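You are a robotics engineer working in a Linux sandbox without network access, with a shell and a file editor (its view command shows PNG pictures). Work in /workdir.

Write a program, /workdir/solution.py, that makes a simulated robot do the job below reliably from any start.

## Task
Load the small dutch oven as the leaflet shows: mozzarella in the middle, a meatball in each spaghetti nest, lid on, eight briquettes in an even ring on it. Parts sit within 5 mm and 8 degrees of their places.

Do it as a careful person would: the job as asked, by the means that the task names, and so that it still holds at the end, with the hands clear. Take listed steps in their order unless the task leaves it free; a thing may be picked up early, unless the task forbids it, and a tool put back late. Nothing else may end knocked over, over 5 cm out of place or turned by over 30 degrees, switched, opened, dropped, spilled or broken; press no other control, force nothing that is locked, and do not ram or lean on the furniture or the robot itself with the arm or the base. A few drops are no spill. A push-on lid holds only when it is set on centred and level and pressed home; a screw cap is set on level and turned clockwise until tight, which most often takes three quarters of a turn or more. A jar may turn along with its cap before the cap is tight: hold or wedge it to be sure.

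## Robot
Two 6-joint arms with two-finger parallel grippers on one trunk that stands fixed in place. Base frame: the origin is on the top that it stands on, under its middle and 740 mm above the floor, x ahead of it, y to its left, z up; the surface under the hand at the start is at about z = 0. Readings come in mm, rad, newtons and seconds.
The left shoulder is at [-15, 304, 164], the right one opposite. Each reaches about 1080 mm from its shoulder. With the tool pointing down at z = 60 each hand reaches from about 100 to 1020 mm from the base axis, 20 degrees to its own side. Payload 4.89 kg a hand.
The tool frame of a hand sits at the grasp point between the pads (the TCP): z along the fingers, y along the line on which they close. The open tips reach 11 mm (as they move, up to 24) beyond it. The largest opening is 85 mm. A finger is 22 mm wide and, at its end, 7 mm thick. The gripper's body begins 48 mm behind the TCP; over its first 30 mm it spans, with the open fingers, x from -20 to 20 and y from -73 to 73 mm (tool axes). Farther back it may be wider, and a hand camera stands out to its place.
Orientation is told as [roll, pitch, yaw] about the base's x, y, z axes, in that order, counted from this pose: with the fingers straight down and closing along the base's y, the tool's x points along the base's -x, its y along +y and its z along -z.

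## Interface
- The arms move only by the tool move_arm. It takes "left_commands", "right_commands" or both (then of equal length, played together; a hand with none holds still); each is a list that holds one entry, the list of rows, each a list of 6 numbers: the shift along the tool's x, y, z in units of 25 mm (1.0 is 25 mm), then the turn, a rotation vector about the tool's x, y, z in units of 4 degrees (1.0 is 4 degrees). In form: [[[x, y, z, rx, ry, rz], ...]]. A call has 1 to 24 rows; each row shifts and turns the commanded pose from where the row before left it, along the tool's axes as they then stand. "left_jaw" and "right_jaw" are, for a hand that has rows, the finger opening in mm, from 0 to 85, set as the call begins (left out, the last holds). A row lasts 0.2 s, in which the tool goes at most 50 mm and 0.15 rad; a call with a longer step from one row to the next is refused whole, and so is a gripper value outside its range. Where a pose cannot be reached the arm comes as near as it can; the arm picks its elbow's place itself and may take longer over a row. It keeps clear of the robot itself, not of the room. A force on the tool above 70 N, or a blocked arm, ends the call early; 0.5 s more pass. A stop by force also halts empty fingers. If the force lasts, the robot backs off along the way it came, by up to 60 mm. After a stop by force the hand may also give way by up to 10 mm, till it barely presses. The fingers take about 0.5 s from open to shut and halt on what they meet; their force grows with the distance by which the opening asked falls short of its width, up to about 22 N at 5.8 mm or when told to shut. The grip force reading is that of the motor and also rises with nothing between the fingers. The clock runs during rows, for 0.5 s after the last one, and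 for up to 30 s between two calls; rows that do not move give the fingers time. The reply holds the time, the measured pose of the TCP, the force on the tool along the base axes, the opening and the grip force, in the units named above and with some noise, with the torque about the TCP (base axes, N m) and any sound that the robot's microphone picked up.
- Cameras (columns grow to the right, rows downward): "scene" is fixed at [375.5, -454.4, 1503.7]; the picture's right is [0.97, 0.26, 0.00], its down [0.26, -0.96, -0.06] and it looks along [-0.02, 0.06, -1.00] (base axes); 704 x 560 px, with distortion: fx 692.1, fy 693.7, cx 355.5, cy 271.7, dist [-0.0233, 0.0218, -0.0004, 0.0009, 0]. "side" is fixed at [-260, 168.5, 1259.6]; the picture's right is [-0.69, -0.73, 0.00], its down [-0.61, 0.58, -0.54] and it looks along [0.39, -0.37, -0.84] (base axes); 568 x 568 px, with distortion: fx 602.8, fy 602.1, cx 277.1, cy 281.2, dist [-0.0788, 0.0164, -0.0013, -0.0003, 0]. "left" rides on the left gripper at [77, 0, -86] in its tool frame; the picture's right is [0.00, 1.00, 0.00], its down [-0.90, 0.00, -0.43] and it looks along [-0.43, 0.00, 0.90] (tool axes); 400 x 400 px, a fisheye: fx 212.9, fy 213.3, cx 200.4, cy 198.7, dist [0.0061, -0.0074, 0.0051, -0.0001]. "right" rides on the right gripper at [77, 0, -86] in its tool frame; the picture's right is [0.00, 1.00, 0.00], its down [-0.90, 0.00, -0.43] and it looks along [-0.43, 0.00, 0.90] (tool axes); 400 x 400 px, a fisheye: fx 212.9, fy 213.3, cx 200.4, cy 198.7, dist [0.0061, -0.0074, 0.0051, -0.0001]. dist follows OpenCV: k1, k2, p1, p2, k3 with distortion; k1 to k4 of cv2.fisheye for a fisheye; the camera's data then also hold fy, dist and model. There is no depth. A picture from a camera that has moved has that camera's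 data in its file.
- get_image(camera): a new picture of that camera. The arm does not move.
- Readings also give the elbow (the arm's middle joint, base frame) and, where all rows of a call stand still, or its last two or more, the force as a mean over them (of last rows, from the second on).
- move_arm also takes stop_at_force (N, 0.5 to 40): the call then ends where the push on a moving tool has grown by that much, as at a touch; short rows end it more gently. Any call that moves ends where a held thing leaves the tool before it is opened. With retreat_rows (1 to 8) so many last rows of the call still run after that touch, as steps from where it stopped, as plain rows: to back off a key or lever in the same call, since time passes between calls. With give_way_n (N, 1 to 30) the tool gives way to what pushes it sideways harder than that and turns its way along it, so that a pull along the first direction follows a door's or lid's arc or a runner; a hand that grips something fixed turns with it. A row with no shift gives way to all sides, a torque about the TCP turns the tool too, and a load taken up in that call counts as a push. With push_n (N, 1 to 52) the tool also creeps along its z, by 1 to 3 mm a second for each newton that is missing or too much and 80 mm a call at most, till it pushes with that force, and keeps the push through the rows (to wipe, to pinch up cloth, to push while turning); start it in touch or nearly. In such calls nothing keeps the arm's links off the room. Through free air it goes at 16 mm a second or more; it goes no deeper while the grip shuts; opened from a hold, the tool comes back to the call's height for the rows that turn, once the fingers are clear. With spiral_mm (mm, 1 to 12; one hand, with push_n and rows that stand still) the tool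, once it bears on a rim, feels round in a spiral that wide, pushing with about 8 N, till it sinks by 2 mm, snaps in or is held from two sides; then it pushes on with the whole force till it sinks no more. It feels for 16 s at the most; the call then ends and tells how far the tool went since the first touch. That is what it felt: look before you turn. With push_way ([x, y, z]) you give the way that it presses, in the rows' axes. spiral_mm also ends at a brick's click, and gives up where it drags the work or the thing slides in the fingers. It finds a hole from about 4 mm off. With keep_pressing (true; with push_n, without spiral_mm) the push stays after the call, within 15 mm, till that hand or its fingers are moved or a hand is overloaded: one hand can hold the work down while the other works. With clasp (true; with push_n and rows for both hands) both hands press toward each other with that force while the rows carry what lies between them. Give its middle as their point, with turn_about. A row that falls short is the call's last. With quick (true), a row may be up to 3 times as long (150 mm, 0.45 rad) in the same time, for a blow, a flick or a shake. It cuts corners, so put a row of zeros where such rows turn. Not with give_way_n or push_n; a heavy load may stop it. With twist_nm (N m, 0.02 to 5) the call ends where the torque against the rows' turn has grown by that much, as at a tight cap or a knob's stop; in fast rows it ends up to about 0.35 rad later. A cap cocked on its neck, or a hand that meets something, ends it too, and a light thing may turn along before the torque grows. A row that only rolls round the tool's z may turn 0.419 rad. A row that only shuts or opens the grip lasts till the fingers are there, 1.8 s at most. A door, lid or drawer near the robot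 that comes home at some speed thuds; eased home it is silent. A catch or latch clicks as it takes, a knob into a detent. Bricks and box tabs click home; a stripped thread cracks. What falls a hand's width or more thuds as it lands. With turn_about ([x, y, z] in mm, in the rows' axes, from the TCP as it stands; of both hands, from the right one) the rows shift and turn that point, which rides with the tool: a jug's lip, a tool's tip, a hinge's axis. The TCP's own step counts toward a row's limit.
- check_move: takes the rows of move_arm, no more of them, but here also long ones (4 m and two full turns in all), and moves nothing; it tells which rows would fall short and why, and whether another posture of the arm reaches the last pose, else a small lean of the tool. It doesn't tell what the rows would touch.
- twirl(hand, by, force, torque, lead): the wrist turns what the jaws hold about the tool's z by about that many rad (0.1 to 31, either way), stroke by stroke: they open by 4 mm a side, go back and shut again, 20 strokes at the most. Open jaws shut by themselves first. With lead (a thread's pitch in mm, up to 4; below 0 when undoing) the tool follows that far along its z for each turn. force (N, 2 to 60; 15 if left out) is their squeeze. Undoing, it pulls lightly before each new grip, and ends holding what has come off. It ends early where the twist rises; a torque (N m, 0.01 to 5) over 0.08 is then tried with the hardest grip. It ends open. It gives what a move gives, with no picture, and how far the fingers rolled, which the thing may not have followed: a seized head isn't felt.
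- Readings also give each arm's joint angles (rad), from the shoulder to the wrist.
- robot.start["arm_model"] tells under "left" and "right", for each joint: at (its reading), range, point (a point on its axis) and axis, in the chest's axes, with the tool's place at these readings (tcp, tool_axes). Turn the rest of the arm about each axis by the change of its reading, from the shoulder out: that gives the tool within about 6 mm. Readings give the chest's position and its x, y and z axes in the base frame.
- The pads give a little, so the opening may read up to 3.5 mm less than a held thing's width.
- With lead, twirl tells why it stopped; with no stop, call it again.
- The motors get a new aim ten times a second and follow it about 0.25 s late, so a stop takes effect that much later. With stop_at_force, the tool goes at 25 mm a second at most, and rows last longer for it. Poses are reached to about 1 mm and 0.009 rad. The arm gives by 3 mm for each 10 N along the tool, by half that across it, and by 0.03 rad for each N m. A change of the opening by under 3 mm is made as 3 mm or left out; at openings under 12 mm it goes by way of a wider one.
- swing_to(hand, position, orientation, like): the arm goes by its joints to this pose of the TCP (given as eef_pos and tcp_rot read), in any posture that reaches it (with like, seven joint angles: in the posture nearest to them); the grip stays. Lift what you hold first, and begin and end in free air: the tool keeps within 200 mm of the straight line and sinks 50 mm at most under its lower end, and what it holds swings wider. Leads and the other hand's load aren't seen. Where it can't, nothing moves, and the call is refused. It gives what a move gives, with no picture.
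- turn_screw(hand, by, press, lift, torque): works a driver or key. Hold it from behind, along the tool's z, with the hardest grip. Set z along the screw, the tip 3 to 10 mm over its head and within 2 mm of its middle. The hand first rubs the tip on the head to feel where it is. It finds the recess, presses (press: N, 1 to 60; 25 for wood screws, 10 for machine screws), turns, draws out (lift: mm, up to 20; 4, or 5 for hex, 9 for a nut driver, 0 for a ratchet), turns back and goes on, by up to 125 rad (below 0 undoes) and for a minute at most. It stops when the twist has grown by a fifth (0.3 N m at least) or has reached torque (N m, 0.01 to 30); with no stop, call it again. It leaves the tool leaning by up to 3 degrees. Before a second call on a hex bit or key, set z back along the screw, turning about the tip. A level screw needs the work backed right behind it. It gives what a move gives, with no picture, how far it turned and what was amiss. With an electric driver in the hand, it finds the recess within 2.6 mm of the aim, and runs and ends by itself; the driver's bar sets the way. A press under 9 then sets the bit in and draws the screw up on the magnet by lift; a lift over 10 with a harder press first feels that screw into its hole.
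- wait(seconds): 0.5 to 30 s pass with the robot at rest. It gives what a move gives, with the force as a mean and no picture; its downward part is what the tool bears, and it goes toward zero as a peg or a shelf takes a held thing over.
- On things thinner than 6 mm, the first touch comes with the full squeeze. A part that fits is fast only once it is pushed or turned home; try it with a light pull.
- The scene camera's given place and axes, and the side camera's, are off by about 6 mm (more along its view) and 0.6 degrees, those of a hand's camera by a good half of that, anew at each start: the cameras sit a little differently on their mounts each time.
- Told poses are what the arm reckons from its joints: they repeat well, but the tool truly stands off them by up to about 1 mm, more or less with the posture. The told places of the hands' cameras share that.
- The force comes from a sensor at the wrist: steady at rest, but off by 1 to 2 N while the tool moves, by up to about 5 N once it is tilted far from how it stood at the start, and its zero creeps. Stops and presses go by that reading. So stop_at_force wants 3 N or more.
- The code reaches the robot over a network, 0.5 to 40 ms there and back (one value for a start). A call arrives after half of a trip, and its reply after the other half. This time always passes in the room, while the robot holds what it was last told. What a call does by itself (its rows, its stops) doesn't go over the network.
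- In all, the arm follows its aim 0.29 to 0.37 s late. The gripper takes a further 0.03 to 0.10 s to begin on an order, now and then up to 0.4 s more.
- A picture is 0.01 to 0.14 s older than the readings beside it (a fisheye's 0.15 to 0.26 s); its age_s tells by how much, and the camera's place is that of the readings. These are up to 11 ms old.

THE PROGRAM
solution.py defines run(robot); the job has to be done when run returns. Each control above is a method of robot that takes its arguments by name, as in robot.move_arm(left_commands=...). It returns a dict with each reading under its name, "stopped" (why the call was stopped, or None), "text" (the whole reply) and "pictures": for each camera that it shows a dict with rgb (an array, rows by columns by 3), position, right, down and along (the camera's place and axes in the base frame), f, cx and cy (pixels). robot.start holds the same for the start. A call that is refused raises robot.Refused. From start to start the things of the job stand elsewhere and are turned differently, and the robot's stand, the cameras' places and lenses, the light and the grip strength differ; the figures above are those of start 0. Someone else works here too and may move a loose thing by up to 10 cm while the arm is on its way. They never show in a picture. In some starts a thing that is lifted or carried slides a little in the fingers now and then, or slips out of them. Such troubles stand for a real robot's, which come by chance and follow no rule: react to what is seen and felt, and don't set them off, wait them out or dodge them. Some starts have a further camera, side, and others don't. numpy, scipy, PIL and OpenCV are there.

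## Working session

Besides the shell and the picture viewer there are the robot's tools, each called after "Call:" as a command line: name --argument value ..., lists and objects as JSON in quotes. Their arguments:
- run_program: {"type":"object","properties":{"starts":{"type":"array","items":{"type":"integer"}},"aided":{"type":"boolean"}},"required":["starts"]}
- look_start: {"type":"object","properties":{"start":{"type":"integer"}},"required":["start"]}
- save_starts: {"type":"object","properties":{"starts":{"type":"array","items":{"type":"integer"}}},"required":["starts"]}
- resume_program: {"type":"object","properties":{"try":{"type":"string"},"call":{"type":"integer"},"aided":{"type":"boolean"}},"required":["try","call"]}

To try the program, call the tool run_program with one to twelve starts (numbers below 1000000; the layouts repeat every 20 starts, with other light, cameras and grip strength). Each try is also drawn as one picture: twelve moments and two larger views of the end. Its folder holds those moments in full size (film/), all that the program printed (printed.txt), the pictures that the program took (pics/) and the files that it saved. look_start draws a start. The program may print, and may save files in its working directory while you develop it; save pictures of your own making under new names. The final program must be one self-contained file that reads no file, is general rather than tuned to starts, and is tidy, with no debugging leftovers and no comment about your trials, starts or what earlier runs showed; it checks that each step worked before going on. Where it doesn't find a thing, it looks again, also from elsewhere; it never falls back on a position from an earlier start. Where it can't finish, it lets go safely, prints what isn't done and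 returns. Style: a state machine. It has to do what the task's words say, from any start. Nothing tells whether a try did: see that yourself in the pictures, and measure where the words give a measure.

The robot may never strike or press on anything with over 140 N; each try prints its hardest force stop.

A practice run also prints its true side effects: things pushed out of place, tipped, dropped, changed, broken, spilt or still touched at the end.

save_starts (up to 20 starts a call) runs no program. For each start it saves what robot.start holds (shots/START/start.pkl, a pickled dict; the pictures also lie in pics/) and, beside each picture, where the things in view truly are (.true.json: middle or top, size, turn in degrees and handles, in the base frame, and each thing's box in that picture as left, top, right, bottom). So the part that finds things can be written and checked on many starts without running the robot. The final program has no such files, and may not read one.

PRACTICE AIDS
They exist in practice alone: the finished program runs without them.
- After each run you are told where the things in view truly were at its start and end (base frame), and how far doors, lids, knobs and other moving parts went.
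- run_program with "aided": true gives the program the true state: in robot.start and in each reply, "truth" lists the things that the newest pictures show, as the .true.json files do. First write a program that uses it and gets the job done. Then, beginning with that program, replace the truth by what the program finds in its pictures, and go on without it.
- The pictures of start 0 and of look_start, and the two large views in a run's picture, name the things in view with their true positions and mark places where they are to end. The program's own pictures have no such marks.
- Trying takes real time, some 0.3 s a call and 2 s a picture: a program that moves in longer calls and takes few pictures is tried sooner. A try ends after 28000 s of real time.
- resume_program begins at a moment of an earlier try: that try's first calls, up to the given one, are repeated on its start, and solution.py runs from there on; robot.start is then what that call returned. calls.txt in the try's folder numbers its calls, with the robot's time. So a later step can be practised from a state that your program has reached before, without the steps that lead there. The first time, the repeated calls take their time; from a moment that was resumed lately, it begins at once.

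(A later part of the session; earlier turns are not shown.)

```bash
cd /workdir/dev; cat p_move.py
```

```text
# ---------------------------------------------------------------- moving an arm

class Snag(Exception):
    """A step didn't go as it should."""


LEANS = np.array([0, 7, -7, 14, -14, 21, -21, 28, -28, 35, 42, 49]) * DEG
WAY_UP = (0, 15, 35, 60, 85, 115)
HOVER = 35.0             # a hand stops this far above a place, to look and then to feel its way down
SIGHT_ANGLE = 13 * DEG   # between the tool's z and the line of sight to what is looked at
STROKE = 4.5             # of the jaws on a delicate thing: short, but more than the least they can make
LIGHT_GRIP = 0.75        # newtons


class Arm:
    """One arm: weighs poses, finds ways between them, moves and takes pictures."""

    def __init__(self, robot, side, room):
        self.robot, self.side, self.room = robot, side, room
        start = robot.start
        shoulder = np.array(start["arm_model"][side]["point"][0]) @ np.array(start["chest axes"])
        self.chain = Chain(shoulder + start["chest position"])
        self.other = None    # the other arm
        self.mount = None    # the camera's correction, once it is measured
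        self.load = None     # the kind of thing that is in the hand
        self.looks = []      # what it has looked at since its last grip, and at which yaw
        self.misses = []     # the poses in which a grip has failed
        self.shift = np.zeros(3)           # from the told TCP to where the camera would see it
        self.doubt = np.diag([1.0, 1, 0])  # the covariance of that shift
        self.dice = np.random.default_rng(0)
        self.read(start)
        self.rest = self.pose

    def read(self, reply):
        self.axes = Rotation.from_euler("xyz", reply[self.side + "_tcp_rot"]).as_matrix() @ TOOL_DOWN
        self.pose = np.r_[reply[self.side + "_eef_pos"] + self.shift, math.atan2(-self.axes[0, 1], self.axes[1, 1]),
                          math.atan2(self.axes[2, 0], -self.axes[2, 2])]
        self.opening = float(np.clip(reply[self.side + "_gripper_width"], 0, 85))
        self.squeeze = reply[self.side + "_grasp_force"]
        self.force = np.array(reply[self.side + "_contact_force"])

    # ------------------------------------------------------------ planning

    def gaps(self, poses, opening, load, other_pose):
        """For each pose the arm's ease, its links' gap to the room, and the balls of the hand and of its load."""
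        tool = hand_balls(opening)
        links, hand, ease = self.chain.posture(poses, tool, load_balls(load))
        hand, carried = hand[:, :len(tool)], hand[:, len(tool):]
        other = np.concatenate(self.other.chain.posture(other_pose[None], hand_balls(85)[:10], load_balls(None))[:2], 1)
        between = gap_between(np.concatenate([links, hand[:, :10], carried], 1), other) - 20
        return np.minimum(ease, between), self.room.gap(links[:, 3:]) - 6, hand, carried

    def swivel_range(self):
        """The swivels that the shoulder's drum, which sticks out sideways, can get to past the oven."""
        swivels = np.arange(-160, 161) * DEG
        drum = self.chain.shoulder + DRUM_OFFSET * heading(swivels + self.chain.sign * math.pi / 2)
        free = self.room.gap(np.c_[drum, np.full(len(drum), DRUM_RADIUS)][:, None]) > 6
        stretches, _ = ndimage.label(free)
        own = stretches == stretches[np.argmin(abs(swivels - self.chain.to_polar(self.pose)[0]) + 9 * ~free)]
        return swivels[own].min(), swivels[own].max()

    def cost(self, poses, opening, heights=(0,), taken=None, load=None):
        """How awkward each pose is, and the way up from it; infinite if it can't be had."""
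        flat = poses.reshape(-1, 5)
        swivel, (least, most) = self.chain.to_polar(flat)[:, 0], self.swivel_range()
        cost = np.where((swivel < least) | (swivel > most), np.inf, 0.0)
        for height in heights:
            open_ = np.isfinite(cost)
            if open_.any():
                ease, links, hand, _ = self.gaps(raised(flat[open_], height), opening, load, self.other.rest)
                gap = self.room.free(hand, taken)
                tight = np.exp(-np.maximum([ease / 20, links / 12, gap / 3], -1)).T @ [2, 3, 3]
                worse = np.where(np.min([ease, links, gap + 2], 0) < 0, np.inf, tight + self.room.overhang(hand) / 120)
                cost[open_] = np.maximum(cost[open_], worse)
        return cost.reshape(poses.shape[:-1])

    def travel(self, poses):
        """A small cost for the turn of the wrist that it takes to get to each pose."""
        return abs(self.chain.to_polar(poses)[..., 3] - self.chain.to_polar(self.pose)[3]) / 8

    def steps(self, begin, end, stride):
        """Poses, a row apart, on the way between two that is straight in polar terms."""
        begin, end = self.chain.to_polar(begin), self.chain.to_polar(end)
        change = np.diff(self.chain.from_polar(np.linspace(begin, end, 21)), axis=0) * 20
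        rows = max(length(change[:, :3]).max() / stride, length(change[:, 3:]).max() / 0.125,
                   abs(end[0] - begin[0]) / 0.09)
        pace = np.r_[0.5, np.ones(max(math.ceil(rows) - 1, 0)), 0.5]
        return self.chain.from_polar(begin + (end - begin) * (np.cumsum(pace) / pace.sum())[:, None])

    def detours(self, goal, count):
        """The corners of ways to a pose, shortest first: up, across and down at several levels,
        then a number of ways across through poses that are drawn at random."""
        levels = sorted({max(level, min(self.pose[2], goal[2])) for level in (0, 90, 130, 170, 210, 260, 330, 420)})
        ends = np.array([[raised(pose, max(level - pose[2], 0)) for pose in (self.pose, goal)] for level in levels])
        yield from ([self.pose, *pair, goal] for pair in ends)
        least, most = self.swivel_range()
        ends = self.chain.to_polar(ends[self.dice.integers(len(ends), size=count)])
        drawn = self.dice.uniform([least, 250, 200, -2.8, -0.3], [most, 700, 620, 2.8, 0.8], (count, 2, 5))
        vias = np.choose(self.dice.integers(3, size=drawn.shape), [ends[:, :1], ends[:, 1:], drawn])
        ways = np.concatenate([ends[:, :1], vias, ends[:, 1:]], 1)
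        lengths = length(np.diff(ways, axis=1) * [500, 1, 1, 150, 150]).sum(1) + ways[:, 0, 2] + ways[:, -1, 2]
        yield from ([self.pose, *self.chain.from_polar(way), goal] for way in ways[np.argsort(lengths)])

    def routes(self, goal, taken, count):
        """The rows' poses of the ways to a pose that clear the room. They keep a wider margin
        away from their ends, and may lead out of a tight place but not further into it."""
        for corners in self.detours(goal, count):
            path = np.concatenate([self.pose[None]] + [self.steps(begin, end, 30 if self.load else 42) for begin, end
                                                       in zip(corners, corners[1:]) if length(end - begin) > 1e-6])
            aside = np.min([apart(path, end) + 150 * length(wrap(path[:, 3:] - end[3:])) for end in (self.pose, goal)], 0)
            ease, links, *balls = self.gaps(path, self.opening, self.load, self.other.pose)
            slack = np.array([ease, links, self.room.free(np.concatenate(balls, 1), taken) - np.minimum(aside - 3, 15)])
            if np.all(slack >= np.minimum(np.maximum.accumulate(slack, 1), 0) - 1):
                yield path

    # ------------------------------------------------------------ moving

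    def rows(self, poses):
        """Rows for move_arm that lead through poses from the measured one."""
        places, axes = np.vstack([self.pose[:3], poses[:, :3]]), np.concatenate([self.axes[None], tool_axes(poses)])
        shifts = np.einsum("nij,ni->nj", axes[:-1], np.diff(places, axis=0))
        turns = Rotation.from_matrix(np.einsum("nij,nik->njk", axes[:-1], axes[1:])).as_rotvec()
        return np.c_[shifts / 25, turns / (4 * DEG)].tolist()

    def send(self, rows, **options):
        """Plays rows. True if they ended at a touch that was asked for."""
        for first in range(0, len(rows), 24):
            reply = self.robot.move_arm(**{self.side + "_commands": [rows[first:first + 24]]}, **options)
            self.read(reply)
            stopped = reply["stopped"] or ""
            if "left the tool" in stopped:
                self.load = None
            if "as was asked" in stopped:
                return True
            if stopped or "out of reach" in reply["text"]:
                raise Snag(stopped or "the arm fell short of a pose")
        return False

    def reachable(self, path):
        sparse = path[np.unique(np.linspace(0, len(path) - 1, 24).round().astype(int))]
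        try:
            return "short" not in self.robot.check_move(**{self.side + "_commands": [self.rows(sparse)]})["text"]
        except self.robot.Refused:
            return True

    def go(self, poses, costs, hover=0.0, taken=None):
        """Goes to, or hovers over, the best of the poses to which there is a way; gives its index."""
        poses, costs = poses.reshape(-1, 5), (costs + self.travel(poses)).ravel()
        best = np.argsort(costs)[:min(8, np.isfinite(costs).sum())]
        for index, count in [(index, 0) for index in best] + [(index, 400) for index in best[:3]]:
            for path in islice(self.routes(raised(poses[index], hover), taken, count), 12 if count else 2):
                if self.reachable(np.vstack([path, poses[index]])):
                    self.send(self.rows(np.vstack([path[1:], path[-1], path[-1]])))
                    return index
        raise Snag("there is no free way for the " + self.side + " arm")

    def slide(self, pose, stride, touch=None):
        """Goes straight to a near pose. True if it ended early at a touch of that many newtons."""
        change = np.r_[pose[:3] - self.pose[:3], wrap(pose[3:] - self.pose[3:])]
        count = max(math.ceil(length(change[:3]) / stride), math.ceil(length(change[3:]) / 0.03), 1)
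        poses = self.pose + change * np.minimum(np.arange(1, count + 2) / count, 1)[:, None]
        return self.send(self.rows(poses), **({"stop_at_force": touch} if touch else {}))

    def rise(self, height):
        self.slide(raised(self.pose, height), 10)

    def clear_off(self):
        """Rises clear of small parts, and of the oven's rim if that is near."""
        near = apart(self.pose, self.room.oven.place) < RIM_RADIUS + 70
        height = max(min(HOVER + 10, 250 - self.pose[2]), (RIM_Z + 55) * near - self.pose[2])
        if height > 0:
            self.rise(height)

    def jaws(self, opening):
        self.read(self.robot.move_arm(**{self.side + "_commands": [[[0.0] * 6] * 4], self.side + "_jaw": float(opening)}))

    def mean_squeeze(self):
        forces = []
        for _ in range(3):
            self.read(self.robot.wait(seconds=0.5))
            forces.append(self.squeeze)
        return np.mean(forces)

    def holds(self, grip):
        """Whether the jaws bear on a thing. A light grip can't be read for sure, but its loss ends a move."""
        if grip.feel:
            return self.load is not None
        return abs(self.opening - grip.width) < 5 and (self.squeeze > 3 or self.mean_squeeze() > 0.3)

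    def shut_on(self, grip):
        """Shuts the jaws; true if they hold the thing. On a delicate one they shut in short
        strokes, each a little further than the last, till the pads just bear."""
        if not grip.feel:
            self.jaws(grip.shut)
            return self.holds(grip)
        asked = grip.shut
        while asked > grip.width - 6:
            if abs(self.opening - asked - STROKE) > 3:
                self.jaws(asked + STROKE)
            self.jaws(asked)
            force = self.mean_squeeze()
            if force > LIGHT_GRIP:
                return True
            asked -= grip.feel / 4 if force > 0.3 else grip.feel
        return False

    def park(self):
        if length(self.pose[:3] - self.rest[:3]) > 15:
            self.choose_rest()
            self.go(self.rest, np.zeros(()))

    def choose_rest(self):
        """A high pose, swung as far to the arm's own side as the oven lets it."""
        least, most = self.swivel_range()
        swivel = np.clip(-60 * DEG * self.chain.sign, least + 8 * DEG, most - 8 * DEG)
        self.rest = self.chain.from_polar(np.array([swivel, 340, 510, 0, 0]))

    # ------------------------------------------------------------ looking

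    def view(self):
        picture = self.robot.get_image(camera=self.side)["pictures"][self.side]
        return View(picture, self.opening, np.zeros(6) if self.mount is None else self.mount)

    def align(self, miss, yaw):
        """Refines the shift with how far a thing shows from where it was let go at a yaw. Only
        the part along the line on which the jaws close counts, since they centre it there."""
        across = heading(yaw + math.pi / 2)
        gain = self.doubt @ across / (across @ self.doubt @ across + 0.4)
        step = gain * np.clip(miss @ across, -2.5, 2.5)
        self.shift, self.pose = self.shift + step, self.pose + np.r_[step, 0, 0]
        self.doubt = self.doubt - np.outer(gain, across @ self.doubt)

    def lookouts(self, point, distance):
        """Poses that show a point from about a distance, with their costs. Nearly above it is best,
        and a side from which it has just been seen is avoided."""
        yaws, slants, farther = np.meshgrid(ANY_TURN, np.array([0, -13, 12, -26, 24, 36, 48]) * DEG, [1, 1.2, 1.5])
        poses = np.zeros((*yaws.shape, 5))
        poses[..., 3], poses[..., 4] = yaws, SIGHT_ANGLE + slants
        sight = distance * farther[..., None] * [-math.sin(SIGHT_ANGLE), 0, math.cos(SIGHT_ANGLE)]
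        poses[..., :3] = point - np.einsum("...ij,...j->...i", tool_axes(poses), CAMERA_IN_TOOL + sight)
        costs = self.cost(poses, self.opening, load=self.load) + (slants / (14 * DEG)) ** 2 + 6 * (farther - 1)
        for seen, yaw in self.looks:
            costs += (apart(seen, point) < 30) * 3 * np.exp(-(wrap(yaws - yaw) / (60 * DEG)) ** 2)
        return poses, costs

    def look_at(self, point, distance):
        self.go(*self.lookouts(point, distance))
        self.looks.append((point, self.pose[3]))
        return self.view()

    def best_grip(self, thing, goal):
        """The best grip for a thing: the cost of its poses, with the best way to put it on the goal."""
        options = []
        for rank, grip in enumerate(thing.kind.grips):
            takes, puts = (grip_poses(spot, grip, grip.turns, LEANS) for spot in (thing, goal))
            cost = self.cost(takes, grip.opened, WAY_UP, thing, thing.kind) + (LEANS / thing.kind.lean) ** 2 + rank
            cost += sum(2 * (apart(takes, miss) < 20) * np.cos(takes[..., 3] - miss[3]) ** 2 for miss in self.misses)
            useful = np.isfinite(cost).any(0)
            cost[:, useful] += self.cost(puts[:, useful], grip.released, WAY_UP, thing, thing.kind).min(0)
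            options.append((cost, takes, grip))
        return min(options, key=lambda option: option[0].min())

    def sweeps(self, nest, grip):
        """Pairs of poses, a quarter turn apart, that hold a nest by its middle, with their costs."""
        poses = np.zeros((len(ANY_TURN), 3, 7, 5))
        poses[..., 3] = np.array(ANY_TURN)[:, None, None]
        poses[..., 4] = (np.array([[45], [55], [65]]) - np.linspace(0, 90, 7)) * DEG
        poses[..., :3] = nest.middle + 1.5 * UP - tool_axes(poses)[..., 2] * (tip_reach(grip.width) - 3)
        ends = poses[:, :, ::6]
        return ends.reshape(-1, 2, 5), np.maximum(self.cost(ends, grip.opened, WAY_UP, nest).max(2),
                                                  self.cost(poses, grip.released, (10, 30), nest).max(2)).ravel()

    def best_drag(self, lid, goal):
        """The best way to pull the lid towards the leaflet by its rim: a cost that includes
        the grip afterwards, the pose of the shut fingers inside the rim, and the shift."""
        options, home = [(np.inf, None, None)], lid.place
        others = replace(self.room, things=[thing for thing in self.room.things if thing is not lid])
        rim = np.c_[AROUND[::3] * (LID_RADIUS - 8), np.full(len(AROUND[::3]), 8)]
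        for way in ANY_TURN:
            poses = np.zeros((5, 4, 5))
            poses[..., 3], poses[..., 4] = way + np.arange(-60, 61, 30)[:, None] * DEG, np.array([0, 14, 25, 35]) * DEG
            poses[..., :3] = home + heading(way) * (LID_RINGS[0].radius - 21) - tool_axes(poses)[..., 2] * tip_reach(0)
            poses[..., 2] += LID_FACE + 3 + 11 * np.sin(poses[..., 4])
            cost = self.cost(poses, 0, WAY_UP) + (poses[..., 4] / (35 * DEG)) ** 2
            for shift in heading(way) * np.arange(35, 180, 35)[:, None]:
                lid.place = home + shift
                lifted = rim + np.c_[lid.place + UP * np.array([[24], [60], [95]]), np.zeros(3)][:, None]
                if (np.isinf(cost).all() or others.gap(lifted).min() < 10
                        or apart(lid.place, self.chain.shoulder) < LID_RADIUS + 90
                        or apart(lid.place, others.leaflet.place) > apart(home, others.leaflet.place)):
                    break
                cost = np.maximum(cost, self.cost(poses + np.r_[shift, 0, 0], 0, WAY_UP))
                options.append((cost.min() / 3 + length(shift) / 150 + self.best_grip(lid, goal)[0].min(),
                                poses[np.unravel_index(cost.argmin(), cost.shape)], shift))
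            lid.place = home
        return min(options, key=lambda option: option[0])
```

```bash
cd /workdir/dev; cat p_job.py
```

```text
# ---------------------------------------------------------------- the job

class State(Enum):
    SURVEY = auto()    # find the oven and the leaflet
    MEASURE = auto()   # measure the oven's place and turn, and the mount of the hand's camera
    INSPECT = auto()   # look at the oven and take up the first step that isn't done
    SEARCH = auto()    # look round for the thing that the step needs
    APPROACH = auto()  # choose the thing and the arm, and look closely
    DRAG = auto()      # pull the lid to where its handle can be taken
    TURN = auto()      # roll a nest that lies upside down back on to its foot
    PICK = auto()
    PLACE = auto()
    RECOVER = auto()   # get clear after a snag
    FINISH = auto()
    END = auto()


PLAN = ([(MOZZARELLA, 0, 0)]
        + [(kind, NEST_RING, turn * DEG) for kind in (NEST, MEATBALL) for turn in (0, 120, 240)]
        + [(LID, 0, 90 * DEG)]
        + [(BRIQUETTE, BRIQUETTE_RING, turn * DEG) for turn in (225, 180, 270, 135, 315, 90, 0, 45)])
LID_STEP = 7
MOST_TRIES, MOST_SNAGS, MOST_STATES = 9, 30, 400
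TIGHT, LOOSE = (3.0, 6 * DEG), (4.5, 7.5 * DEG)  # how far off a part may seem, at first and later
AWKWARD = 5                                      # the cost of a grip above which the lid is dragged first


class Job:
    def __init__(self, robot):
        self.robot, self.room = robot, Room()
        self.arm, other = (Arm(robot, side, self.room) for side in ("right", "left"))
        self.arm.other, other.other = other, self.arm
        self.done = set()        # the steps of the plan that were seen to be done
        self.tries = Counter()
        self.snags = 0
        self.step = None
        self.goal = None         # where the thing of the present step is to go
        self.sure = False        # whether the oven has been measured since the last grip
        self.thing = None
        self.close_view = None
        self.mottling = Mottling()
        self.lost_oven = False
        self.turn_known_at = None  # where the oven stood when its turn was measured
        self.held = None         # the grip and the lean, while the thing is in the hand
        self.put = None          # the arm, the spot and the hand's yaw of the last thing let go
        self.vacated = []        # spots from which things were taken
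        self.troubles = []       # arms and places at which a grip has failed
        self.hints = []          # places at which a thing was lost

    def run(self):
        state, count = State.SURVEY, 0
        while state is not State.END:
            count += 1
            if count > MOST_STATES or self.snags > MOST_SNAGS:
                state = State.FINISH
            try:
                state = getattr(self, state.name.lower())()
            except (Snag, self.robot.Refused) as snag:
                print(f"{state.name.lower()}: {snag}")
                self.snags += 1
                state = {State.SURVEY: State.FINISH, State.FINISH: State.END}.get(state, State.RECOVER)

    # ------------------------------------------------------------ states

    def survey(self):
        room, arms = self.room, (self.arm, self.arm.other)
        pictures = self.robot.start["pictures"]
        hands = [View(pictures[arm.side], arm.opening) for arm in arms]
        for _ in range(4):
            place = find_oven(hands + [View(pictures[name]) for name in ("scene", "side") if name in pictures])
            if place is not None:
                hands.sort(key=lambda view: apart(view.place, place))
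                room.leaflet = find_leaflet(hands[0], place) or find_leaflet(hands[1], place)
            if room.leaflet:
                break
            for arm in arms:
                arm.rise(70)
            hands, pictures = [arm.view() for arm in arms], self.robot.get_image(camera="scene")["pictures"]
        else:
            raise Snag("the oven and the leaflet don't show")
        fit = fit_rings(hands[:1], OVEN_RINGS, place)
        room.oven = Spot(fit[0] if fit else place)
        room.ground = [[*room.oven.place[:2], 130]] + [[*arm.chain.shoulder[:2], 150] for arm in arms]
        for arm in arms:
            arm.choose_rest()
        return State.MEASURE

    def measure(self):
        room, views = self.room, []
        if not self.held:
            self.use(self.arm_to_see(room.oven.place + UP * RIM_Z, 190))
        arm, self.sure = self.arm, False
        calibrate = arm.mount is None
        for distance, aside in ((340, 0), (190, 0), (250, 70), (250, -70)) if calibrate else ((300, 0), (215, 0)):
            views.append(arm.look_at(room.oven.place + [0, aside, (self.level() + RIM_Z) / 2], distance))
            fit = self.fit_oven(views, room.oven.place, calibrate)
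            if fit is None and self.spot_oven(views[-1]):
                return State.INSPECT
            if fit is None:
                raise Snag("the oven isn't where it was")
            self.move_oven(fit[0], room.oven.yaw)
        if self.turn_known_at is None or apart(self.turn_known_at, fit[0]) > 4:
            self.move_oven(fit[0], room.oven.yaw + self.oven_turn(views))
            self.turn_known_at = fit[0]
        self.sure, self.lost_oven = True, False
        if calibrate:
            arm.mount = fit[2]
            for view in views:
                self.scan(view, room.oven.place, 480, renew=False)
        return State.PLACE if self.held else State.INSPECT

    def inspect(self):
        room = self.room
        self.use(self.arm_to_see(room.oven.place + UP * RIM_Z, 190))
        if self.arm.mount is None or (self.lost_oven and not self.lid_astray()):
            return State.MEASURE
        view = self.arm.look_at(room.oven.place + UP * self.level(), 215)
        if self.lid_astray():
            if not any(self.see_lid(view, place) for place in [room.lid().place, *spot_lids(view, room.lid().place, 130)]):
                room.things.remove(room.lid())
                raise Snag("the lid isn't on the oven")
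        elif fit := self.sight_oven(view):
            self.move_oven(fit[0], room.oven.yaw)
        else:
            return State.MEASURE
        self.scan(view, room.oven.place, RIM_RADIUS)
        self.learn_aim()
        checked = {LID_STEP, None}
        while (step := self.open_step()) not in checked and self.tries[step]:
            checked.add(step)
            goal = self.goal_of(step)
            self.scan(self.arm.look_at(goal.middle, 175), goal.place, 45)
        return self.take_up(step)

    def search(self):
        room, kind, visited = self.room, self.goal.kind, []
        kin = [thing.place for thing in room.things if thing.kind in FOOD and kind in FOOD and not room.on_oven(thing)]
        round_oven = [room.oven.place + [x, y, 0] for y in (250, -250, 0, 480, -480) for x in (-120, 120)]
        for distance in (330, 230):
            for point in self.hints[::-1] + kin + round_oven:
                if any(apart(point, place) < 90 and distance == far for place, far in visited):
                    continue
                visited.append((point, distance))
                try:
                    self.arm = self.arm_to_see(at_height(point, 0), distance)
                    self.arm.other.park()
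                    self.scan(self.arm.look_at(at_height(point, 0), distance), point, distance)
                except Snag as snag:
                    print(f"search: {snag}")
                if self.spares():
                    return State.APPROACH
        print(f"No {kind.name} is to be found.")
        return State.FINISH

    def approach(self):
        room = self.room
        if not self.spares():
            return State.SEARCH
        arm, thing = self.choose(self.spares())
        self.use(arm)
        if arm.mount is None:
            return State.MEASURE
        self.close_view = arm.look_at(thing.middle, 230 if thing.kind is LID else 180)
        self.scan(self.close_view, thing.place, 130)
        self.thing = room.nearest(thing.kind, thing.place, 15)
        if self.thing is None:
            self.hints.append(thing.place)
            return State.APPROACH
        for other in room.things:
            if (other.kind is thing.kind is BRIQUETTE and not room.on_oven(other)
                    and apart(other.place, thing.place) < 80 and room.shows(self.close_view, other)):
                self.mottling.learn(self.close_view, other)
        if self.thing.overturned and room.on_oven(self.thing):
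            self.goal = self.free_spot(NEST)
        elif self.thing.overturned:
            return State.TURN
        elif thing.kind is LID and not room.covered() and arm.best_grip(self.thing, self.goal)[0].min() > AWKWARD:
            return State.DRAG
        return State.PICK

    def drag(self):
        arm, lid = self.arm, self.thing
        cost, pose, shift = arm.best_drag(lid, self.goal)
        if cost >= arm.best_grip(lid, self.goal)[0].min():
            return State.PICK
        arm.jaws(0)
        arm.go(pose, np.zeros(()), HOVER)
        if arm.slide(pose, 5, touch=6):
            raise Snag("the fingers met something on their way to the lid's rim")
        slack = shift / length(shift) * 6
        arm.slide(pose + np.r_[shift + slack, 0, 0], 8)
        lid.place = lid.place + shift
        arm.slide(pose + np.r_[shift, 0, 0], 4)
        arm.clear_off()
        arm.jaws(85)
        return State.APPROACH

    def turn(self):
        arm, nest, grip = self.arm, self.thing, NEST.grips[0]
        self.tries[self.step] += 1
        self.troubles.append((arm, nest.place))
        sweeps, costs = arm.sweeps(nest, grip)
        arm.jaws(grip.opened)
        first, last = sweeps[arm.go(sweeps[:, 0], costs, HOVER, nest)]
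        on_edge = NEST.radius - NEST.height / 2
        for before, after in ((0, on_edge), (on_edge, 0)):
            if arm.slide(raised(first, before), 2.5, touch=6):
                raise Snag("the fingers met something on their way to the nest")
            if not arm.shut_on(grip):
                raise Snag("the fingers missed the nest")
            arm.slide(raised(first, 30), 5)
            arm.slide(raised(last, 30), 5)
            arm.slide(raised(last, after - 1), 1.5, touch=4)
            arm.jaws(grip.released)
        self.let_go(grip.opened)
        return State.APPROACH

    def pick(self):
        arm, thing = self.arm, self.thing
        self.tries[self.step] += 1
        self.troubles.append((arm, thing.place))
        cost, takes, grip = arm.best_grip(thing, self.goal)
        arm.jaws(grip.opened)
        turn, lean = np.unravel_index(arm.go(takes, cost, HOVER, thing), cost.shape)
        self.confirm(thing, arm.view())
        pose = grip_poses(thing, grip, grip.turns, LEANS)[turn, lean]
        arm.misses.append(pose)
        if arm.slide(raised(pose, 22), 5, touch=5) or arm.slide(pose, 2.5, touch=5):
            if arm.pose[2] - pose[2] > 5:
                raise Snag(f"the fingers met something on their way to the {thing.kind.name}")
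            arm.rise(1)
        if not arm.shut_on(grip):
            raise Snag(f"the fingers missed the {thing.kind.name}")
        self.troubles.pop()
        arm.misses.pop()
        self.room.things.remove(thing)
        if not self.room.on_oven(thing):
            self.vacated.append(replace(thing))
        self.held, self.sure, arm.load, arm.looks = (grip, LEANS[lean]), False, thing.kind, []
        arm.rise(HOVER)
        return State.PLACE

    def place(self):
        arm, goal, (grip, lean) = self.arm, self.goal, self.held
        hover = max(RIM_Z + 25 - goal.place[2], 50) if self.room.on_oven(goal) else HOVER
        puts = grip_poses(goal, grip, grip.turns, np.array([lean]))[:, 0]
        pose = puts[arm.go(puts, arm.cost(puts, grip.released, WAY_UP, load=goal.kind), hover)]
        view = arm.view()
        if not arm.holds(grip):
            raise Snag(f"the {goal.kind.name} is no longer in the hand")
        if self.room.on_oven(goal):
            if goal.kind is LID:
                lid = fit_lid([view], goal.place + UP * hover)
                if self.tries[self.step] < 4 and not (lid and apart(lid.place, goal.place) < 5.5 and lid.tilt < 5 * DEG):
                    raise Snag("the lid has shifted in the fingers")
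            elif not (self.sure or self.sight_oven(view)):
                return State.MEASURE
        arm.slide(raised(pose, 12), 5, touch=9 if goal.kind is LID else 5)
        arm.slide(raised(pose, -3 if goal.kind is LID else -0.5), 1, touch=9 if goal.kind is LID else 3.5)
        if arm.pose[2] - pose[2] > 12 and self.room.on_oven(goal):
            raise Snag(f"the {goal.kind.name} met something above its place")
        self.put = arm, replace(goal, place=goal.place + at_height(arm.pose - pose, 0)), arm.pose[3]
        self.let_go(grip.released)
        self.room.add(self.put[1])
        return State.INSPECT

    def recover(self):
        arm = self.arm
        arm.read(self.robot.wait(seconds=0.5))
        if arm.load and arm.holds(self.held[0]):
            arm.clear_off()
            self.goal = self.free_spot(arm.load)
            return State.PLACE
        lost, place = self.held, at_height(arm.pose, 0)
        if lost or arm.opening < 80:
            self.let_go(min(arm.opening + 5, 85))
        if lost:
            self.hints.append(place)
            self.scan(arm.look_at(place, 330), place, 330)
        return State.INSPECT

    def finish(self):
        arm = self.arm
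        missing = Counter(kind.name for step, (kind, _, _) in enumerate(PLAN) if step not in self.done)
        print("Not done: " + ", ".join(f"{count} x {name}" for name, count in missing.items()) if missing
              else "The oven is loaded.")
        if arm.load:
            arm.slide(raised(arm.pose, -arm.pose[2]), 2.5, touch=4)
            self.let_go(self.held[0].released)
        if self.room.oven:
            arm.park()
        return State.END

    # ------------------------------------------------------------ deciding

    def goal_of(self, step):
        (kind, radius, turn), oven = PLAN[step], self.room.oven
        if kind is LID:
            return Spot(oven.place + UP * LID_SEAT, oven.yaw + turn, LID)
        middle = (oven.place + self.room.lid().place) / 2 if kind is BRIQUETTE and self.room.covered() else oven.place
        place = middle + heading(oven.yaw + turn) * radius
        nest = kind is MEATBALL and self.room.nearest(NEST, place, 12)
        return self.room.stand(kind, (nest.place + place) / 2 if nest else place, oven.yaw + turn)

    def thing_on(self, step):
        """The thing that sits as a step wants it, if there is one."""
        goal = self.goal_of(step)
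        settled = step in self.done or self.tries[step] > 2 or goal.kind in (MEATBALL, LID)
        reach, turn = LOOSE if settled else TIGHT
        thing = self.room.nearest(goal.kind, goal.place, reach)
        if (thing and abs(thing.place[2] - goal.place[2]) < 2 and thing.tilt < turn
                and not (goal.kind.period and abs(wrap(thing.yaw - goal.yaw, goal.kind.period)) > turn)):
            return thing
        return None

    def open_step(self):
        """Notes which steps are done, and gives the first that isn't."""
        hidden = self.done & set(range(LID_STEP)) if self.room.covered() else set()
        self.done = hidden | {step for step in range(len(PLAN)) if self.thing_on(step)}
        return min(set(range(len(PLAN))) - self.done, default=None)

    def take_up(self, step):
        """Sets the goal: the step's own, or a free spot for what is in its way."""
        room, self.step = self.room, step
        if step is None or self.tries[step] >= MOST_TRIES:
            return State.FINISH
        self.goal = self.goal_of(step)
        in_the_way = [room.lid()] if room.covered() and step <= LID_STEP else [
            thing for thing in self.strays() if thing.kind is not self.goal.kind
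            and apart(thing.place, self.goal.place) < thing.kind.radius + self.goal.kind.radius + 8]
        if in_the_way:
            self.goal = self.free_spot(in_the_way[0].kind)
        return State.APPROACH

    def strays(self):
        """The things in or on the oven that don't sit as they should."""
        placed = [self.thing_on(step) for step in self.done]
        return [thing for thing in self.room.things if self.room.on_oven(thing) and thing not in placed
                and not (self.room.covered() and thing.place[2] < RIM_Z / 2)]

    def spares(self):
        """The things that could be taken to the goal; one that lies astray in the oven comes first."""
        strays = [thing for thing in self.strays() if thing.kind is self.goal.kind]
        if strays or not self.room.on_oven(self.goal):
            return sorted(strays, key=lambda thing: apart(thing.place, self.goal.place))[:1]
        return [thing for thing in self.room.things if thing.kind is self.goal.kind and not self.room.on_oven(thing)]

    def free_spot(self, kind):
        """A spot off the oven where a thing can be put down."""
        for spot in self.vacated:
            if spot.kind is kind and all(apart(spot.place, thing.place) > kind.radius + thing.kind.radius
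                                         for thing in self.room.things if not self.room.on_oven(thing)):
                return replace(spot, axis=UP)
        raise Snag(f"there is no free spot for the {kind.name}")

    def effort(self, arm, thing):
        """The cost of an arm's best way to deal with a thing."""
        if thing.overturned and not self.room.on_oven(thing):
            return arm.sweeps(thing, NEST.grips[0])[1].min() + 3
        cost = arm.best_grip(thing, self.goal)[0].min()
        if thing.kind is LID and cost > AWKWARD and not self.room.covered():
            return min(cost, arm.best_drag(thing, self.goal)[0])
        return cost

    def choose(self, things):
        """The arm and the thing that make the easiest grip."""
        options = []
        for arm in (self.arm, self.arm.other):
            for thing in sorted(things, key=lambda thing: apart(thing.place, self.goal.place)):
                cost = min(self.effort(arm, thing), 30) + 2 * (arm is not self.arm)
                cost += 3 * sum(by is arm and apart(place, thing.place) < 15 for by, place in self.troubles)
                if cost < 2.5:
                    return arm, thing
                options.append((cost, arm, thing))
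        return min(options, key=lambda option: option[0])[1:]

    def arm_to_see(self, point, distance):
        for arm in (self.arm, self.arm.other):
            if np.isfinite(arm.lookouts(point, distance)[1]).any():
                return arm
        raise Snag("neither hand can look there")

    # ------------------------------------------------------------ acting

    def use(self, arm):
        self.arm = arm
        arm.other.park()

    def let_go(self, opening):
        self.held = self.arm.load = None
        self.arm.jaws(opening)
        self.arm.clear_off()
        self.arm.jaws(85)

    # ------------------------------------------------------------ seeing

    def level(self):
        """The height of what shows from above in the middle of the oven."""
        return LID_SEAT + LID_FACE if self.room.covered() else SAUCE_Z

    def fit_oven(self, views, rough, calibrate=False):
        """Fits the oven's rim and sauce, or the lid once that is on."""
        if LID_STEP not in self.done:
            return fit_rings(views, OVEN_RINGS, at_height(rough, 0), calibrate=calibrate)
        seat = self.room.lid().place - self.room.oven.place
        fit = fit_rings(views, LID_RINGS, at_height(rough, 0) + seat, calibrate=calibrate)
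        return fit and (fit[0] - seat, *fit[1:])

    def confirm(self, thing, view):
        """Refines a thing's place, and its height, with a second view."""
        if thing.kind is LID:
            seen = fit_lid([self.close_view, view], thing.place)
        elif thing.kind is BRIQUETTE and self.room.on_oven(thing):
            seen = thing
        else:
            seen = fit_part([self.close_view, view], thing)
        if seen is None or apart(seen.place, thing.place) > (10 if seen.tilt and thing.kind is LID else 4):
            raise Snag(f"the {thing.kind.name} isn't where it was")
        floor = min((0.0, thing.place[2]), key=lambda z: abs(z - seen.place[2]))
        thing.place = at_height(seen.place, (floor + seen.place[2]) / 2) if abs(floor - seen.place[2]) < 3 else seen.place

    def learn_aim(self):
        """Aligns the arm with its camera by the thing it has just let go, unless that may have settled."""
        if self.put:
            (arm, spot, yaw), self.put = self.put, None
            seen = self.room.nearest(spot.kind, spot.place, 5)
            if arm is self.arm and seen not in (None, spot) and spot.kind not in (MEATBALL, LID):
                arm.align(seen.place - spot.place, yaw)

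    def sight_oven(self, view):
        """The oven's fit in a view, if it shows where it was."""
        fit = self.fit_oven([view], self.room.oven.place)
        return fit if fit and apart(fit[0], self.room.oven.place) < 3 else None

    def oven_turn(self, views):
        """How far the oven has turned: by its ears or, where the lid hides them, by the lid's handle."""
        oven, lid = self.room.oven, self.room.lid()
        if self.room.covered():
            return wrap(find_bar(views, lid.place, np.eye(3)) - lid.yaw, math.pi)
        return wrap(find_ears(views, oven.place) - oven.yaw, math.pi)

    def move_oven(self, place, yaw):
        """Notes where the oven stands; what is in it, and a goal on it, go along."""
        room, oven = self.room, self.room.oven
        turn = Rotation.from_rotvec(UP * (yaw - oven.yaw))
        for spot in room.things + ([self.goal] if self.goal else []):
            if room.on_oven(spot):
                spot.place, spot.yaw = at_height(place, 0) + turn.apply(spot.place - oven.place), spot.yaw + yaw - oven.yaw
        oven.place, oven.yaw = at_height(place, 0), yaw
        room.ground[0][:2] = place[:2]

    def spot_oven(self, view):
        """Notes the rough place at which a view shows the oven. True if, instead, it shows the
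        lid lying astray on it."""
        room, self.lost_oven = self.room, True
        lids = spot_lids(view, room.oven.place + UP * LID_SEAT, 130)
        for guess in lids if LID_STEP in self.done else [find_oven([view])]:
            if guess is not None and (fit := self.fit_oven([view], guess, self.arm.mount is None)):
                self.move_oven(fit[0], room.oven.yaw)
                return False
        return not (room.lid() or self.held) and any(self.see_lid(view, place) for place in lids)

    def lid_astray(self):
        return self.room.covered() and LID_STEP not in self.done

    def see_lid(self, view, rough):
        lid = fit_lid([view], rough)
        if lid:
            self.room.things = [thing for thing in self.room.things if thing.kind is not LID]
            self.room.add(lid)
        return lid

    def find_parts(self, view, kind, centre, reach):
        """The parts of a kind that a view shows within reach of a place: on the table, in the oven or on its lid."""
        room, found = self.room, []
        if kind is BRIQUETTE and room.covered():
            found = [room.stand(kind, spot.place, spot.yaw)
                     for spot in self.mottling.find(view, room.lid().place + UP * LID_FACE, 88)
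                     if apart(spot.place, centre) < reach]
        for level in [TRAY_Z] * (reach > RIM_RADIUS) + [SAUCE_Z] * (kind in FOOD and not room.covered()):
            for rough in spot_parts(view, kind, at_height(centre, level), reach):
                rough = room.stand(kind, rough.place, rough.yaw)
                spot = abs(rough.place[2] - level) < 15 and fit_part([view], rough)
                if (spot and not room.hides(view.place, spot.middle)
                        and all(apart(spot.place, other.place) > 1.5 * kind.radius for other in found)):
                    found.append(spot)
        return found

    def scan(self, view, centre, reach, renew=True):
        """Notes the things that a view shows within reach of a place. To renew is to trust
        the view more than what was known."""
        room = self.room
        if not room.covered() and (renew or not room.lid()):
            lids = [place for place in spot_lids(view, at_height(centre, 0), reach)
                    if apart(place, room.oven.place) > SAUCE_RADIUS + LID_RADIUS - 10 and not room.hides(view.place, place)]
            if not any(self.see_lid(view, place) for place in lids) and (lid := room.nearest(LID, centre, reach / 2)):
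                room.things.remove(lid)
        for kind in (*FOOD, BRIQUETTE):
            found = self.find_parts(view, kind, centre, reach)
            for thing in [thing for thing in room.things if thing.kind is kind]:
                again = [spot for spot in found if apart(spot.place, thing.place) < 1.5 * kind.radius]
                gone = apart(thing.place, centre) < reach - 10 and room.shows(view, thing)
                if renew and (again or gone):
                    room.things.remove(thing)
                else:
                    found = [spot for spot in found if spot not in again]
            for spot in found:
                room.add(spot)


def run(robot):
    Job(robot).run()
```

```bash
cd /workdir/dev; cat tail.py | head -120; cat tr.sh; wc -l ../runs/035_start*/trace.txt
```

```text
# ================================================================ DEV
import pickle, time, traceback
CHEAT = __CHEAT__
_T = dict(truth=None, log=[], out=open("trace.txt", "w"), job=None, state=None, time=0, n=0)
_K = {'mozz': MOZZARELLA, 'nest': NEST, 'meat': MEATBALL, 'briq': BRIQUETTE, 'lid': LID}
np.set_printoptions(precision=1, suppress=True, linewidth=200)
def _p(*a): builtins.print(*a, file=_T['out'], flush=True)
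import builtins
_SAID = Counter()
def print(*a):
    m = ' '.join(map(str, a)); _SAID[m] += 1
    if _SAID[m] == 1: builtins.print(m)
def _true(kind): return [t for t in _T['truth'] or [] if any(n in t['name'] and k is kind for n, k in _K.items())]
def _err(spot):
    ts = _true(spot.kind)
    if not ts: return '(no truth)'
    t = min(ts, key=lambda t: apart(np.array(t['centre']), spot.place))
    d = spot.place - np.array([*t['centre'][:2], t['foot_top_z'][0]])
    return '%s%s%s' % (d, ' y%.0f' % (wrap(spot.yaw - t['yaw'] * DEG, spot.kind.period) / DEG) if spot.kind.period else '', ' TILT%d' % t['tilt'] if t['tilt'] > 2 else '')
class _Robot:
    def __init__(s, r): s.r = r; s.start = r.start; s.Refused = r.Refused
    def __getattr__(s, name):
        def call(**k):
            rep = getattr(s.r, name)(**k); _T['n'] += 1
            _T['time'] = rep.get('time_s', _T['time'])
            if name == 'get_image':
                _T['truth'] = rep.get('truth'); j = _T['job']; a = j.arm if j.arm.side == k['camera'] else j.arm.other
                _T['log'].append(dict(cam=k['camera'], opening=a.opening, mount=a.mount, truth=_T['truth'], state=_T['state'], n=_T['n'], pose=a.pose.copy(),
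                                      oven=j.room.oven and (j.room.oven.place.copy(), j.room.oven.yaw), thing=j.thing and (j.thing.kind.name, j.thing.place.copy(), j.thing.yaw)))
                _p('    pic', len(_T['log']) - 1, 'call', _T['n'], k['camera'], a.pose[:3], a.pose[3:] / DEG)
            elif name == 'move_arm':
                side = 'left' if 'left_commands' in k else 'right'
                if rep['stopped'] or 'stop_at_force' in k or side + '_jaw' in k and k[side + '_jaw'] < 85 or 'ound' in rep['text']:
                    _p('     ', _T['n'], 'jaw %.2f' % k[side + '_jaw'] if side + '_jaw' in k else 'rows %d' % len(k[side + '_commands'][0]), np.array(rep[side + '_eef_pos']), 'F', np.array(rep[side + '_contact_force']),
                       'w', rep[side + '_gripper_width'], 'g', rep[side + '_grasp_force'], (rep['stopped'] or '')[:70], rep['text'][rep['text'].find('ound') - 1:][:70] if 'ound' in rep['text'] else '')
            elif name == 'check_move' and 'short' in rep['text']: _p('      check:', rep['text'][:200])
            return rep
        return call
def _wrap(name):
    f = getattr(Job, name)
    def g(self):
        _T['state'] = name; t0 = time.process_time()
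        _p('%s t=%.0f call=%d %s %s' % (name.upper(), _T['time'], _T['n'], self.arm.side, self.goal.kind.name if self.goal else ''))
        try: return f(self)
        except Snag as e: _p('   SNAG', e); raise
        finally:
            if name in ('approach', 'pick') and self.thing: _p('   thing', self.thing.place, 'q%.2f' % self.thing.match, 'err', _err(self.thing))
            if name == 'measure': _p('   measured oven', self.room.oven.place, '%.1f' % (self.room.oven.yaw / DEG), 'mount', self.arm.mount is not None and np.r_[self.arm.mount[:3], self.arm.mount[3:] / DEG].round(2).tolist())
            if name == 'inspect':
                _p('   oven', self.room.oven.place, '%.1f' % (self.room.oven.yaw / DEG), 'shift', self.arm.shift[:2], 'done', len(self.done), 'cpu %.1f' % (time.process_time() - t0))
                for t in self.room.things:
                    if self.room.on_oven(t) and (t.place[2] > 50 or not self.room.covered()):
                        gs = min((self.goal_of(s) for s in range(len(PLAN)) if PLAN[s][0] is t.kind), key=lambda g: apart(g.place, t.place))
                        _p('     ', t.kind.name[:4], 'off goal', t.place - gs.place, '%.0f' % (wrap(t.yaw - gs.yaw, t.kind.period) / DEG) if t.kind.period else '', 'q%.2f' % t.match, 'err', _err(t), 'tilt %.1f' % (t.tilt / DEG) if t.tilt else '')
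    setattr(Job, name, g)
for _s in State:
    if _s is not State.END: _wrap(_s.name.lower())
_scan = Job.scan
def _scan2(self, view, centre, reach, renew=True):
    _scan(self, view, centre, reach, renew)
    room = self.room
    if _T['truth'] is not None and renew:
        for t in room.things:
            ts = _true(t.kind)
            if apart(t.place, centre) < reach and room.shows(view, t) and not any(apart(np.array(x['centre']), t.place) < 10 for x in ts): _p('   GHOST', t.kind.name, t.place, 'q%.2f' % t.match)
    if reach > 200: _p('   known', dict(Counter(t.kind.name[:4] for t in room.things)))
Job.scan = _scan2
_fl = fit_lid
def fit_lid(views, rough):
    r = _fl(views, rough)
    if _T['state'] in ('place', 'pick'): _p('   lid fit', r and (r.place, round(r.tilt / DEG, 1), round(r.yaw / DEG, 1)), [(t['centre'], t['tilt'], t['yaw']) for t in _true(LID)])
    return r
_ms = Arm.mean_squeeze
def _ms2(self):
    f = _ms(self); _p('        mean squeeze %.2f w %.1f' % (f, self.opening)); return f
Arm.mean_squeeze = _ms2
_sv = Arm.view
def _view(self):
    v = _sv(self); j = _T['job']
    if self.load and self.load is not LID and _true(self.load):
        t = min(_true(self.load), key=lambda t: length(np.array(t['centre']) - self.pose[:3])); pose = grip_poses(Spot(np.zeros(3), 0, self.load), j.held[0], [0], np.array([j.held[1]]))[0, 0]
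        _p('   in hand', (np.array(t['centre']) - self.pose[:3]) @ self.axes - (UP * self.load.height / 2 - pose[:3]) @ tool_axes(pose), 'tilt', t['tilt'], 'yaw %.0f' % (wrap(t['yaw'] * DEG - self.pose[3], math.pi / 2) / DEG) if self.load.period else '')
    return v
Arm.view = _view
def run(robot):
    job = _T['job'] = Job(_Robot(robot))
    try: job.run()
    except Exception: _p(traceback.format_exc()); print(traceback.format_exc()[-600:])
    print('time %.0f calls %d pics %d cpu %.0f snags %d' % (_T['time'], _T['n'], len(_T['log']), time.process_time(), job.snags), 'retries', {k: v for k, v in job.tries.items() if v > 1}, 'repeats', [v for v in _SAID.values() if v > 1])
    pickle.dump(_T['log'], open('log.pkl', 'wb'))
#!/bin/bash
# tr.sh run regex before after
grep -n -B${3:-6} -A${4:-6} -E "$2" /workdir/runs/$1/trace.txt | cut -c1-${5:-175}
   534 ../runs/035_start102/trace.txt
   508 ../runs/035_start77/trace.txt
   446 ../runs/035_start80/trace.txt
   452 ../runs/035_start83/trace.txt
   617 ../runs/035_start86/trace.txt
   487 ../runs/035_start91/trace.txt
   460 ../runs/035_start98/trace.txt
   516 ../runs/035_start99/trace.txt
  4020 total
```

```bash
cd /workdir/dev; grep -n "^== \|^--\|inspect" ../runs/035_start86/trace.txt | cut -c1-220 | head -70
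```

```text
(no output)
```

```bash
cd /workdir/dev; sed -n 1,215p ../runs/035_start86/trace.txt | grep -v "jaw\|    pic" | cut -c1-170
```

```text
SURVEY t=0 call=0 right 
MEASURE t=0 call=0 right 
   known {'lid': 1, 'nest': 3, 'meat': 3, 'briq': 2}
   known {'lid': 1, 'nest': 3, 'meat': 3, 'briq': 3}
   known {'lid': 1, 'nest': 3, 'meat': 3, 'briq': 3}
   known {'lid': 1, 'nest': 3, 'meat': 3, 'briq': 3}
   measured oven [ 326.3 -498.5    0. ] 0.1 mount [-1.61, -1.41, 5.58, 0.16, 0.07, 0.33]
INSPECT t=19 call=15 right 
   oven [ 325.8 -499.4    0. ] 0.1 shift [0. 0.] done 0 cpu 0.4
APPROACH t=33 call=19 right mozzarella
SEARCH t=33 call=19 right mozzarella
   GHOST briquette [ 113.8 -366.9    4. ] q0.82
   known {'lid': 1, 'briq': 2, 'nest': 3, 'meat': 3}
   known {'lid': 1, 'briq': 3, 'nest': 3, 'meat': 3}
   known {'lid': 1, 'briq': 9, 'nest': 3, 'meat': 3}
   known {'briq': 9, 'nest': 3, 'meat': 3, 'lid': 1}
   known {'briq': 9, 'nest': 3, 'meat': 3, 'lid': 1}
   known {'nest': 3, 'meat': 3, 'briq': 8, 'lid': 1}
   known {'nest': 3, 'meat': 3, 'briq': 8, 'lid': 1}
   known {'meat': 3, 'lid': 1, 'nest': 3, 'briq': 7, 'mozz': 1}
APPROACH t=71 call=44 right mozzarella
   thing [ 168.6 -114.7    4. ] q0.90 err [1.6 0.3 0. ]
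PICK t=77 call=47 right mozzarella
      52 rows 4 [ 169.1 -112.9   58.8] F [-0.3 -0.3  0.2] w 46.0 g 0.1  
      53 rows 10 [ 169.2 -113.    36.8] F [-0.2 -0.2  0.2] w 46.0 g 0.0  
        mean squeeze 0.37 w 35.2
        mean squeeze 0.43 w 35.2
        mean squeeze 0.03 w 35.2
        mean squeeze 1.37 w 34.8
   thing [ 168.5 -114.6    4.1] q0.90 err [1.5 0.4 0.1]
PLACE t=114 call=74 right mozzarella
   in hand [ 1.4 -0.5  0.1] tilt 0 
      79 rows 18 [ 327.3 -500.3   79.3] F [-0.2 -0.2 -0.4] w 34.8 g 1.3  
      80 rows 15 [ 327.5 -500.1   65.6] F [-0.1 -0.6  1.8] w 34.8 g 1.7  
INSPECT t=135 call=83 right mozzarella
   oven [ 326.4 -499.     0. ] 0.1 shift [-0.1 -0.3] done 1 cpu 0.5
      mozz off goal [-1.1 -0.3  0. ]  q1.00 err [0.3 0.7 0.4] 
APPROACH t=137 call=86 right nest
   thing [ 282.3 -260.5    4. ] q1.00 err [1.3 1.5 0. ]
PICK t=144 call=89 right nest
      94 rows 4 [ 284.  -259.5   57.5] F [ 0.2 -0.7  0.2] w 63.2 g 0.1  
      95 rows 10 [ 284.  -259.9   36.3] F [ 0.1 -0.3  0.8] w 63.2 g 0.0  
        mean squeeze 0.03 w 53.2
        mean squeeze 0.07 w 53.2
        mean squeeze 0.10 w 53.2
        mean squeeze 0.07 w 52.4
        mean squeeze 0.03 w 52.4
        mean squeeze 0.00 w 51.2
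        mean squeeze 0.07 w 51.2
        mean squeeze 0.07 w 50.4
        mean squeeze 0.07 w 50.4
        mean squeeze 0.07 w 50.4
        mean squeeze 0.53 w 49.7
        mean squeeze 0.67 w 49.7
        mean squeeze 0.37 w 49.7
        mean squeeze 0.03 w 49.7
        mean squeeze 1.00 w 49.1
   thing [ 282.7 -260.9    4.5] q1.00 err [1.7 1.1 0.5]
PLACE t=249 call=171 right nest
   in hand [1.2 0.8 0.8] tilt 0 
      175 rows 18 [ 381.2 -498.8   77.1] F [ 0.2 -0.3  0.2] w 49.1 g 1.1  
      176 rows 14 [ 381.1 -498.9   64.4] F [ 0.  -0.2  2.3] w 49.1 g 1.6  
INSPECT t=268 call=179 right nest
   oven [ 326.7 -498.9    0. ] 0.1 shift [-0.2 -0. ] done 2 cpu 0.5
      mozz off goal [-0.8 -0.4  0. ]  q0.97 err [0.9 0.7 0.4] 
      nest off goal [-0.4  0.3  0. ]  q1.00 err [0.6 0.5 0.4] 
APPROACH t=270 call=182 right nest
   thing [ 259.6 -181.1    4. ] q1.00 err [0.6 1.9 0. ]
PICK t=276 call=185 right nest
      190 rows 4 [ 262.2 -183.    57. ] F [ 0.3 -0.4  0.9] w 63.2 g 0.0  
      191 rows 10 [ 263.  -182.3   34.4] F [ 0.2 -0.2  0.3] w 63.2 g 0.1  
        mean squeeze 0.23 w 53.2
        mean squeeze 0.27 w 53.2
        mean squeeze 0.10 w 53.2
        mean squeeze 0.53 w 52.4
        mean squeeze 0.13 w 52.4
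        mean squeeze 0.47 w 51.6
        mean squeeze 0.20 w 51.6
        mean squeeze 0.03 w 51.6
        mean squeeze 0.27 w 50.8
        mean squeeze 0.17 w 50.8
        mean squeeze 0.33 w 50.1
        mean squeeze 0.37 w 50.1
        mean squeeze 0.70 w 50.1
        mean squeeze 0.60 w 50.1
        mean squeeze 0.20 w 50.4
        mean squeeze 0.90 w 49.7
   thing [ 259.7 -181.1    3.9] q1.00 err [ 0.7  1.9 -0.1]
PLACE t=386 call=272 right nest
   in hand [ 85.6 -63.5  77.3] tilt 0 
      276 rows 18 [ 300.8 -457.2   76. ] F [ 0.8 -0.1  0.4] w 49.1 g 0.0  
      277 rows 14 [ 301.6 -456.6   64.3] F [ 0.6 -0.1  0.3] w 49.1 g 0.1  
INSPECT t=406 call=280 right nest
   oven [ 326.  -498.1    0. ] 0.1 shift [-0.2 -0. ] done 2 cpu 0.7
      mozz off goal [-0.3 -0.4  0. ]  q0.87 err [0.7 1.5 0.4] 
      nest off goal [0.2 0.9 0. ]  q0.95 err [0.6 1.8 0.4] 
APPROACH t=413 call=286 right nest
   thing [ 237.7 -103.     4. ] q1.00 err [0.7 1.  0. ]
PICK t=419 call=289 right nest
      294 rows 4 [ 235.1 -102.8   57.5] F [ 0.7  0.2 -0.2] w 63.2 g 0.0  
      295 rows 10 [ 235.1 -102.5   34.6] F [0.1 0.1 0.2] w 63.2 g 0.0  
        mean squeeze 0.13 w 53.2
        mean squeeze 0.07 w 53.2
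        mean squeeze 0.07 w 53.2
```

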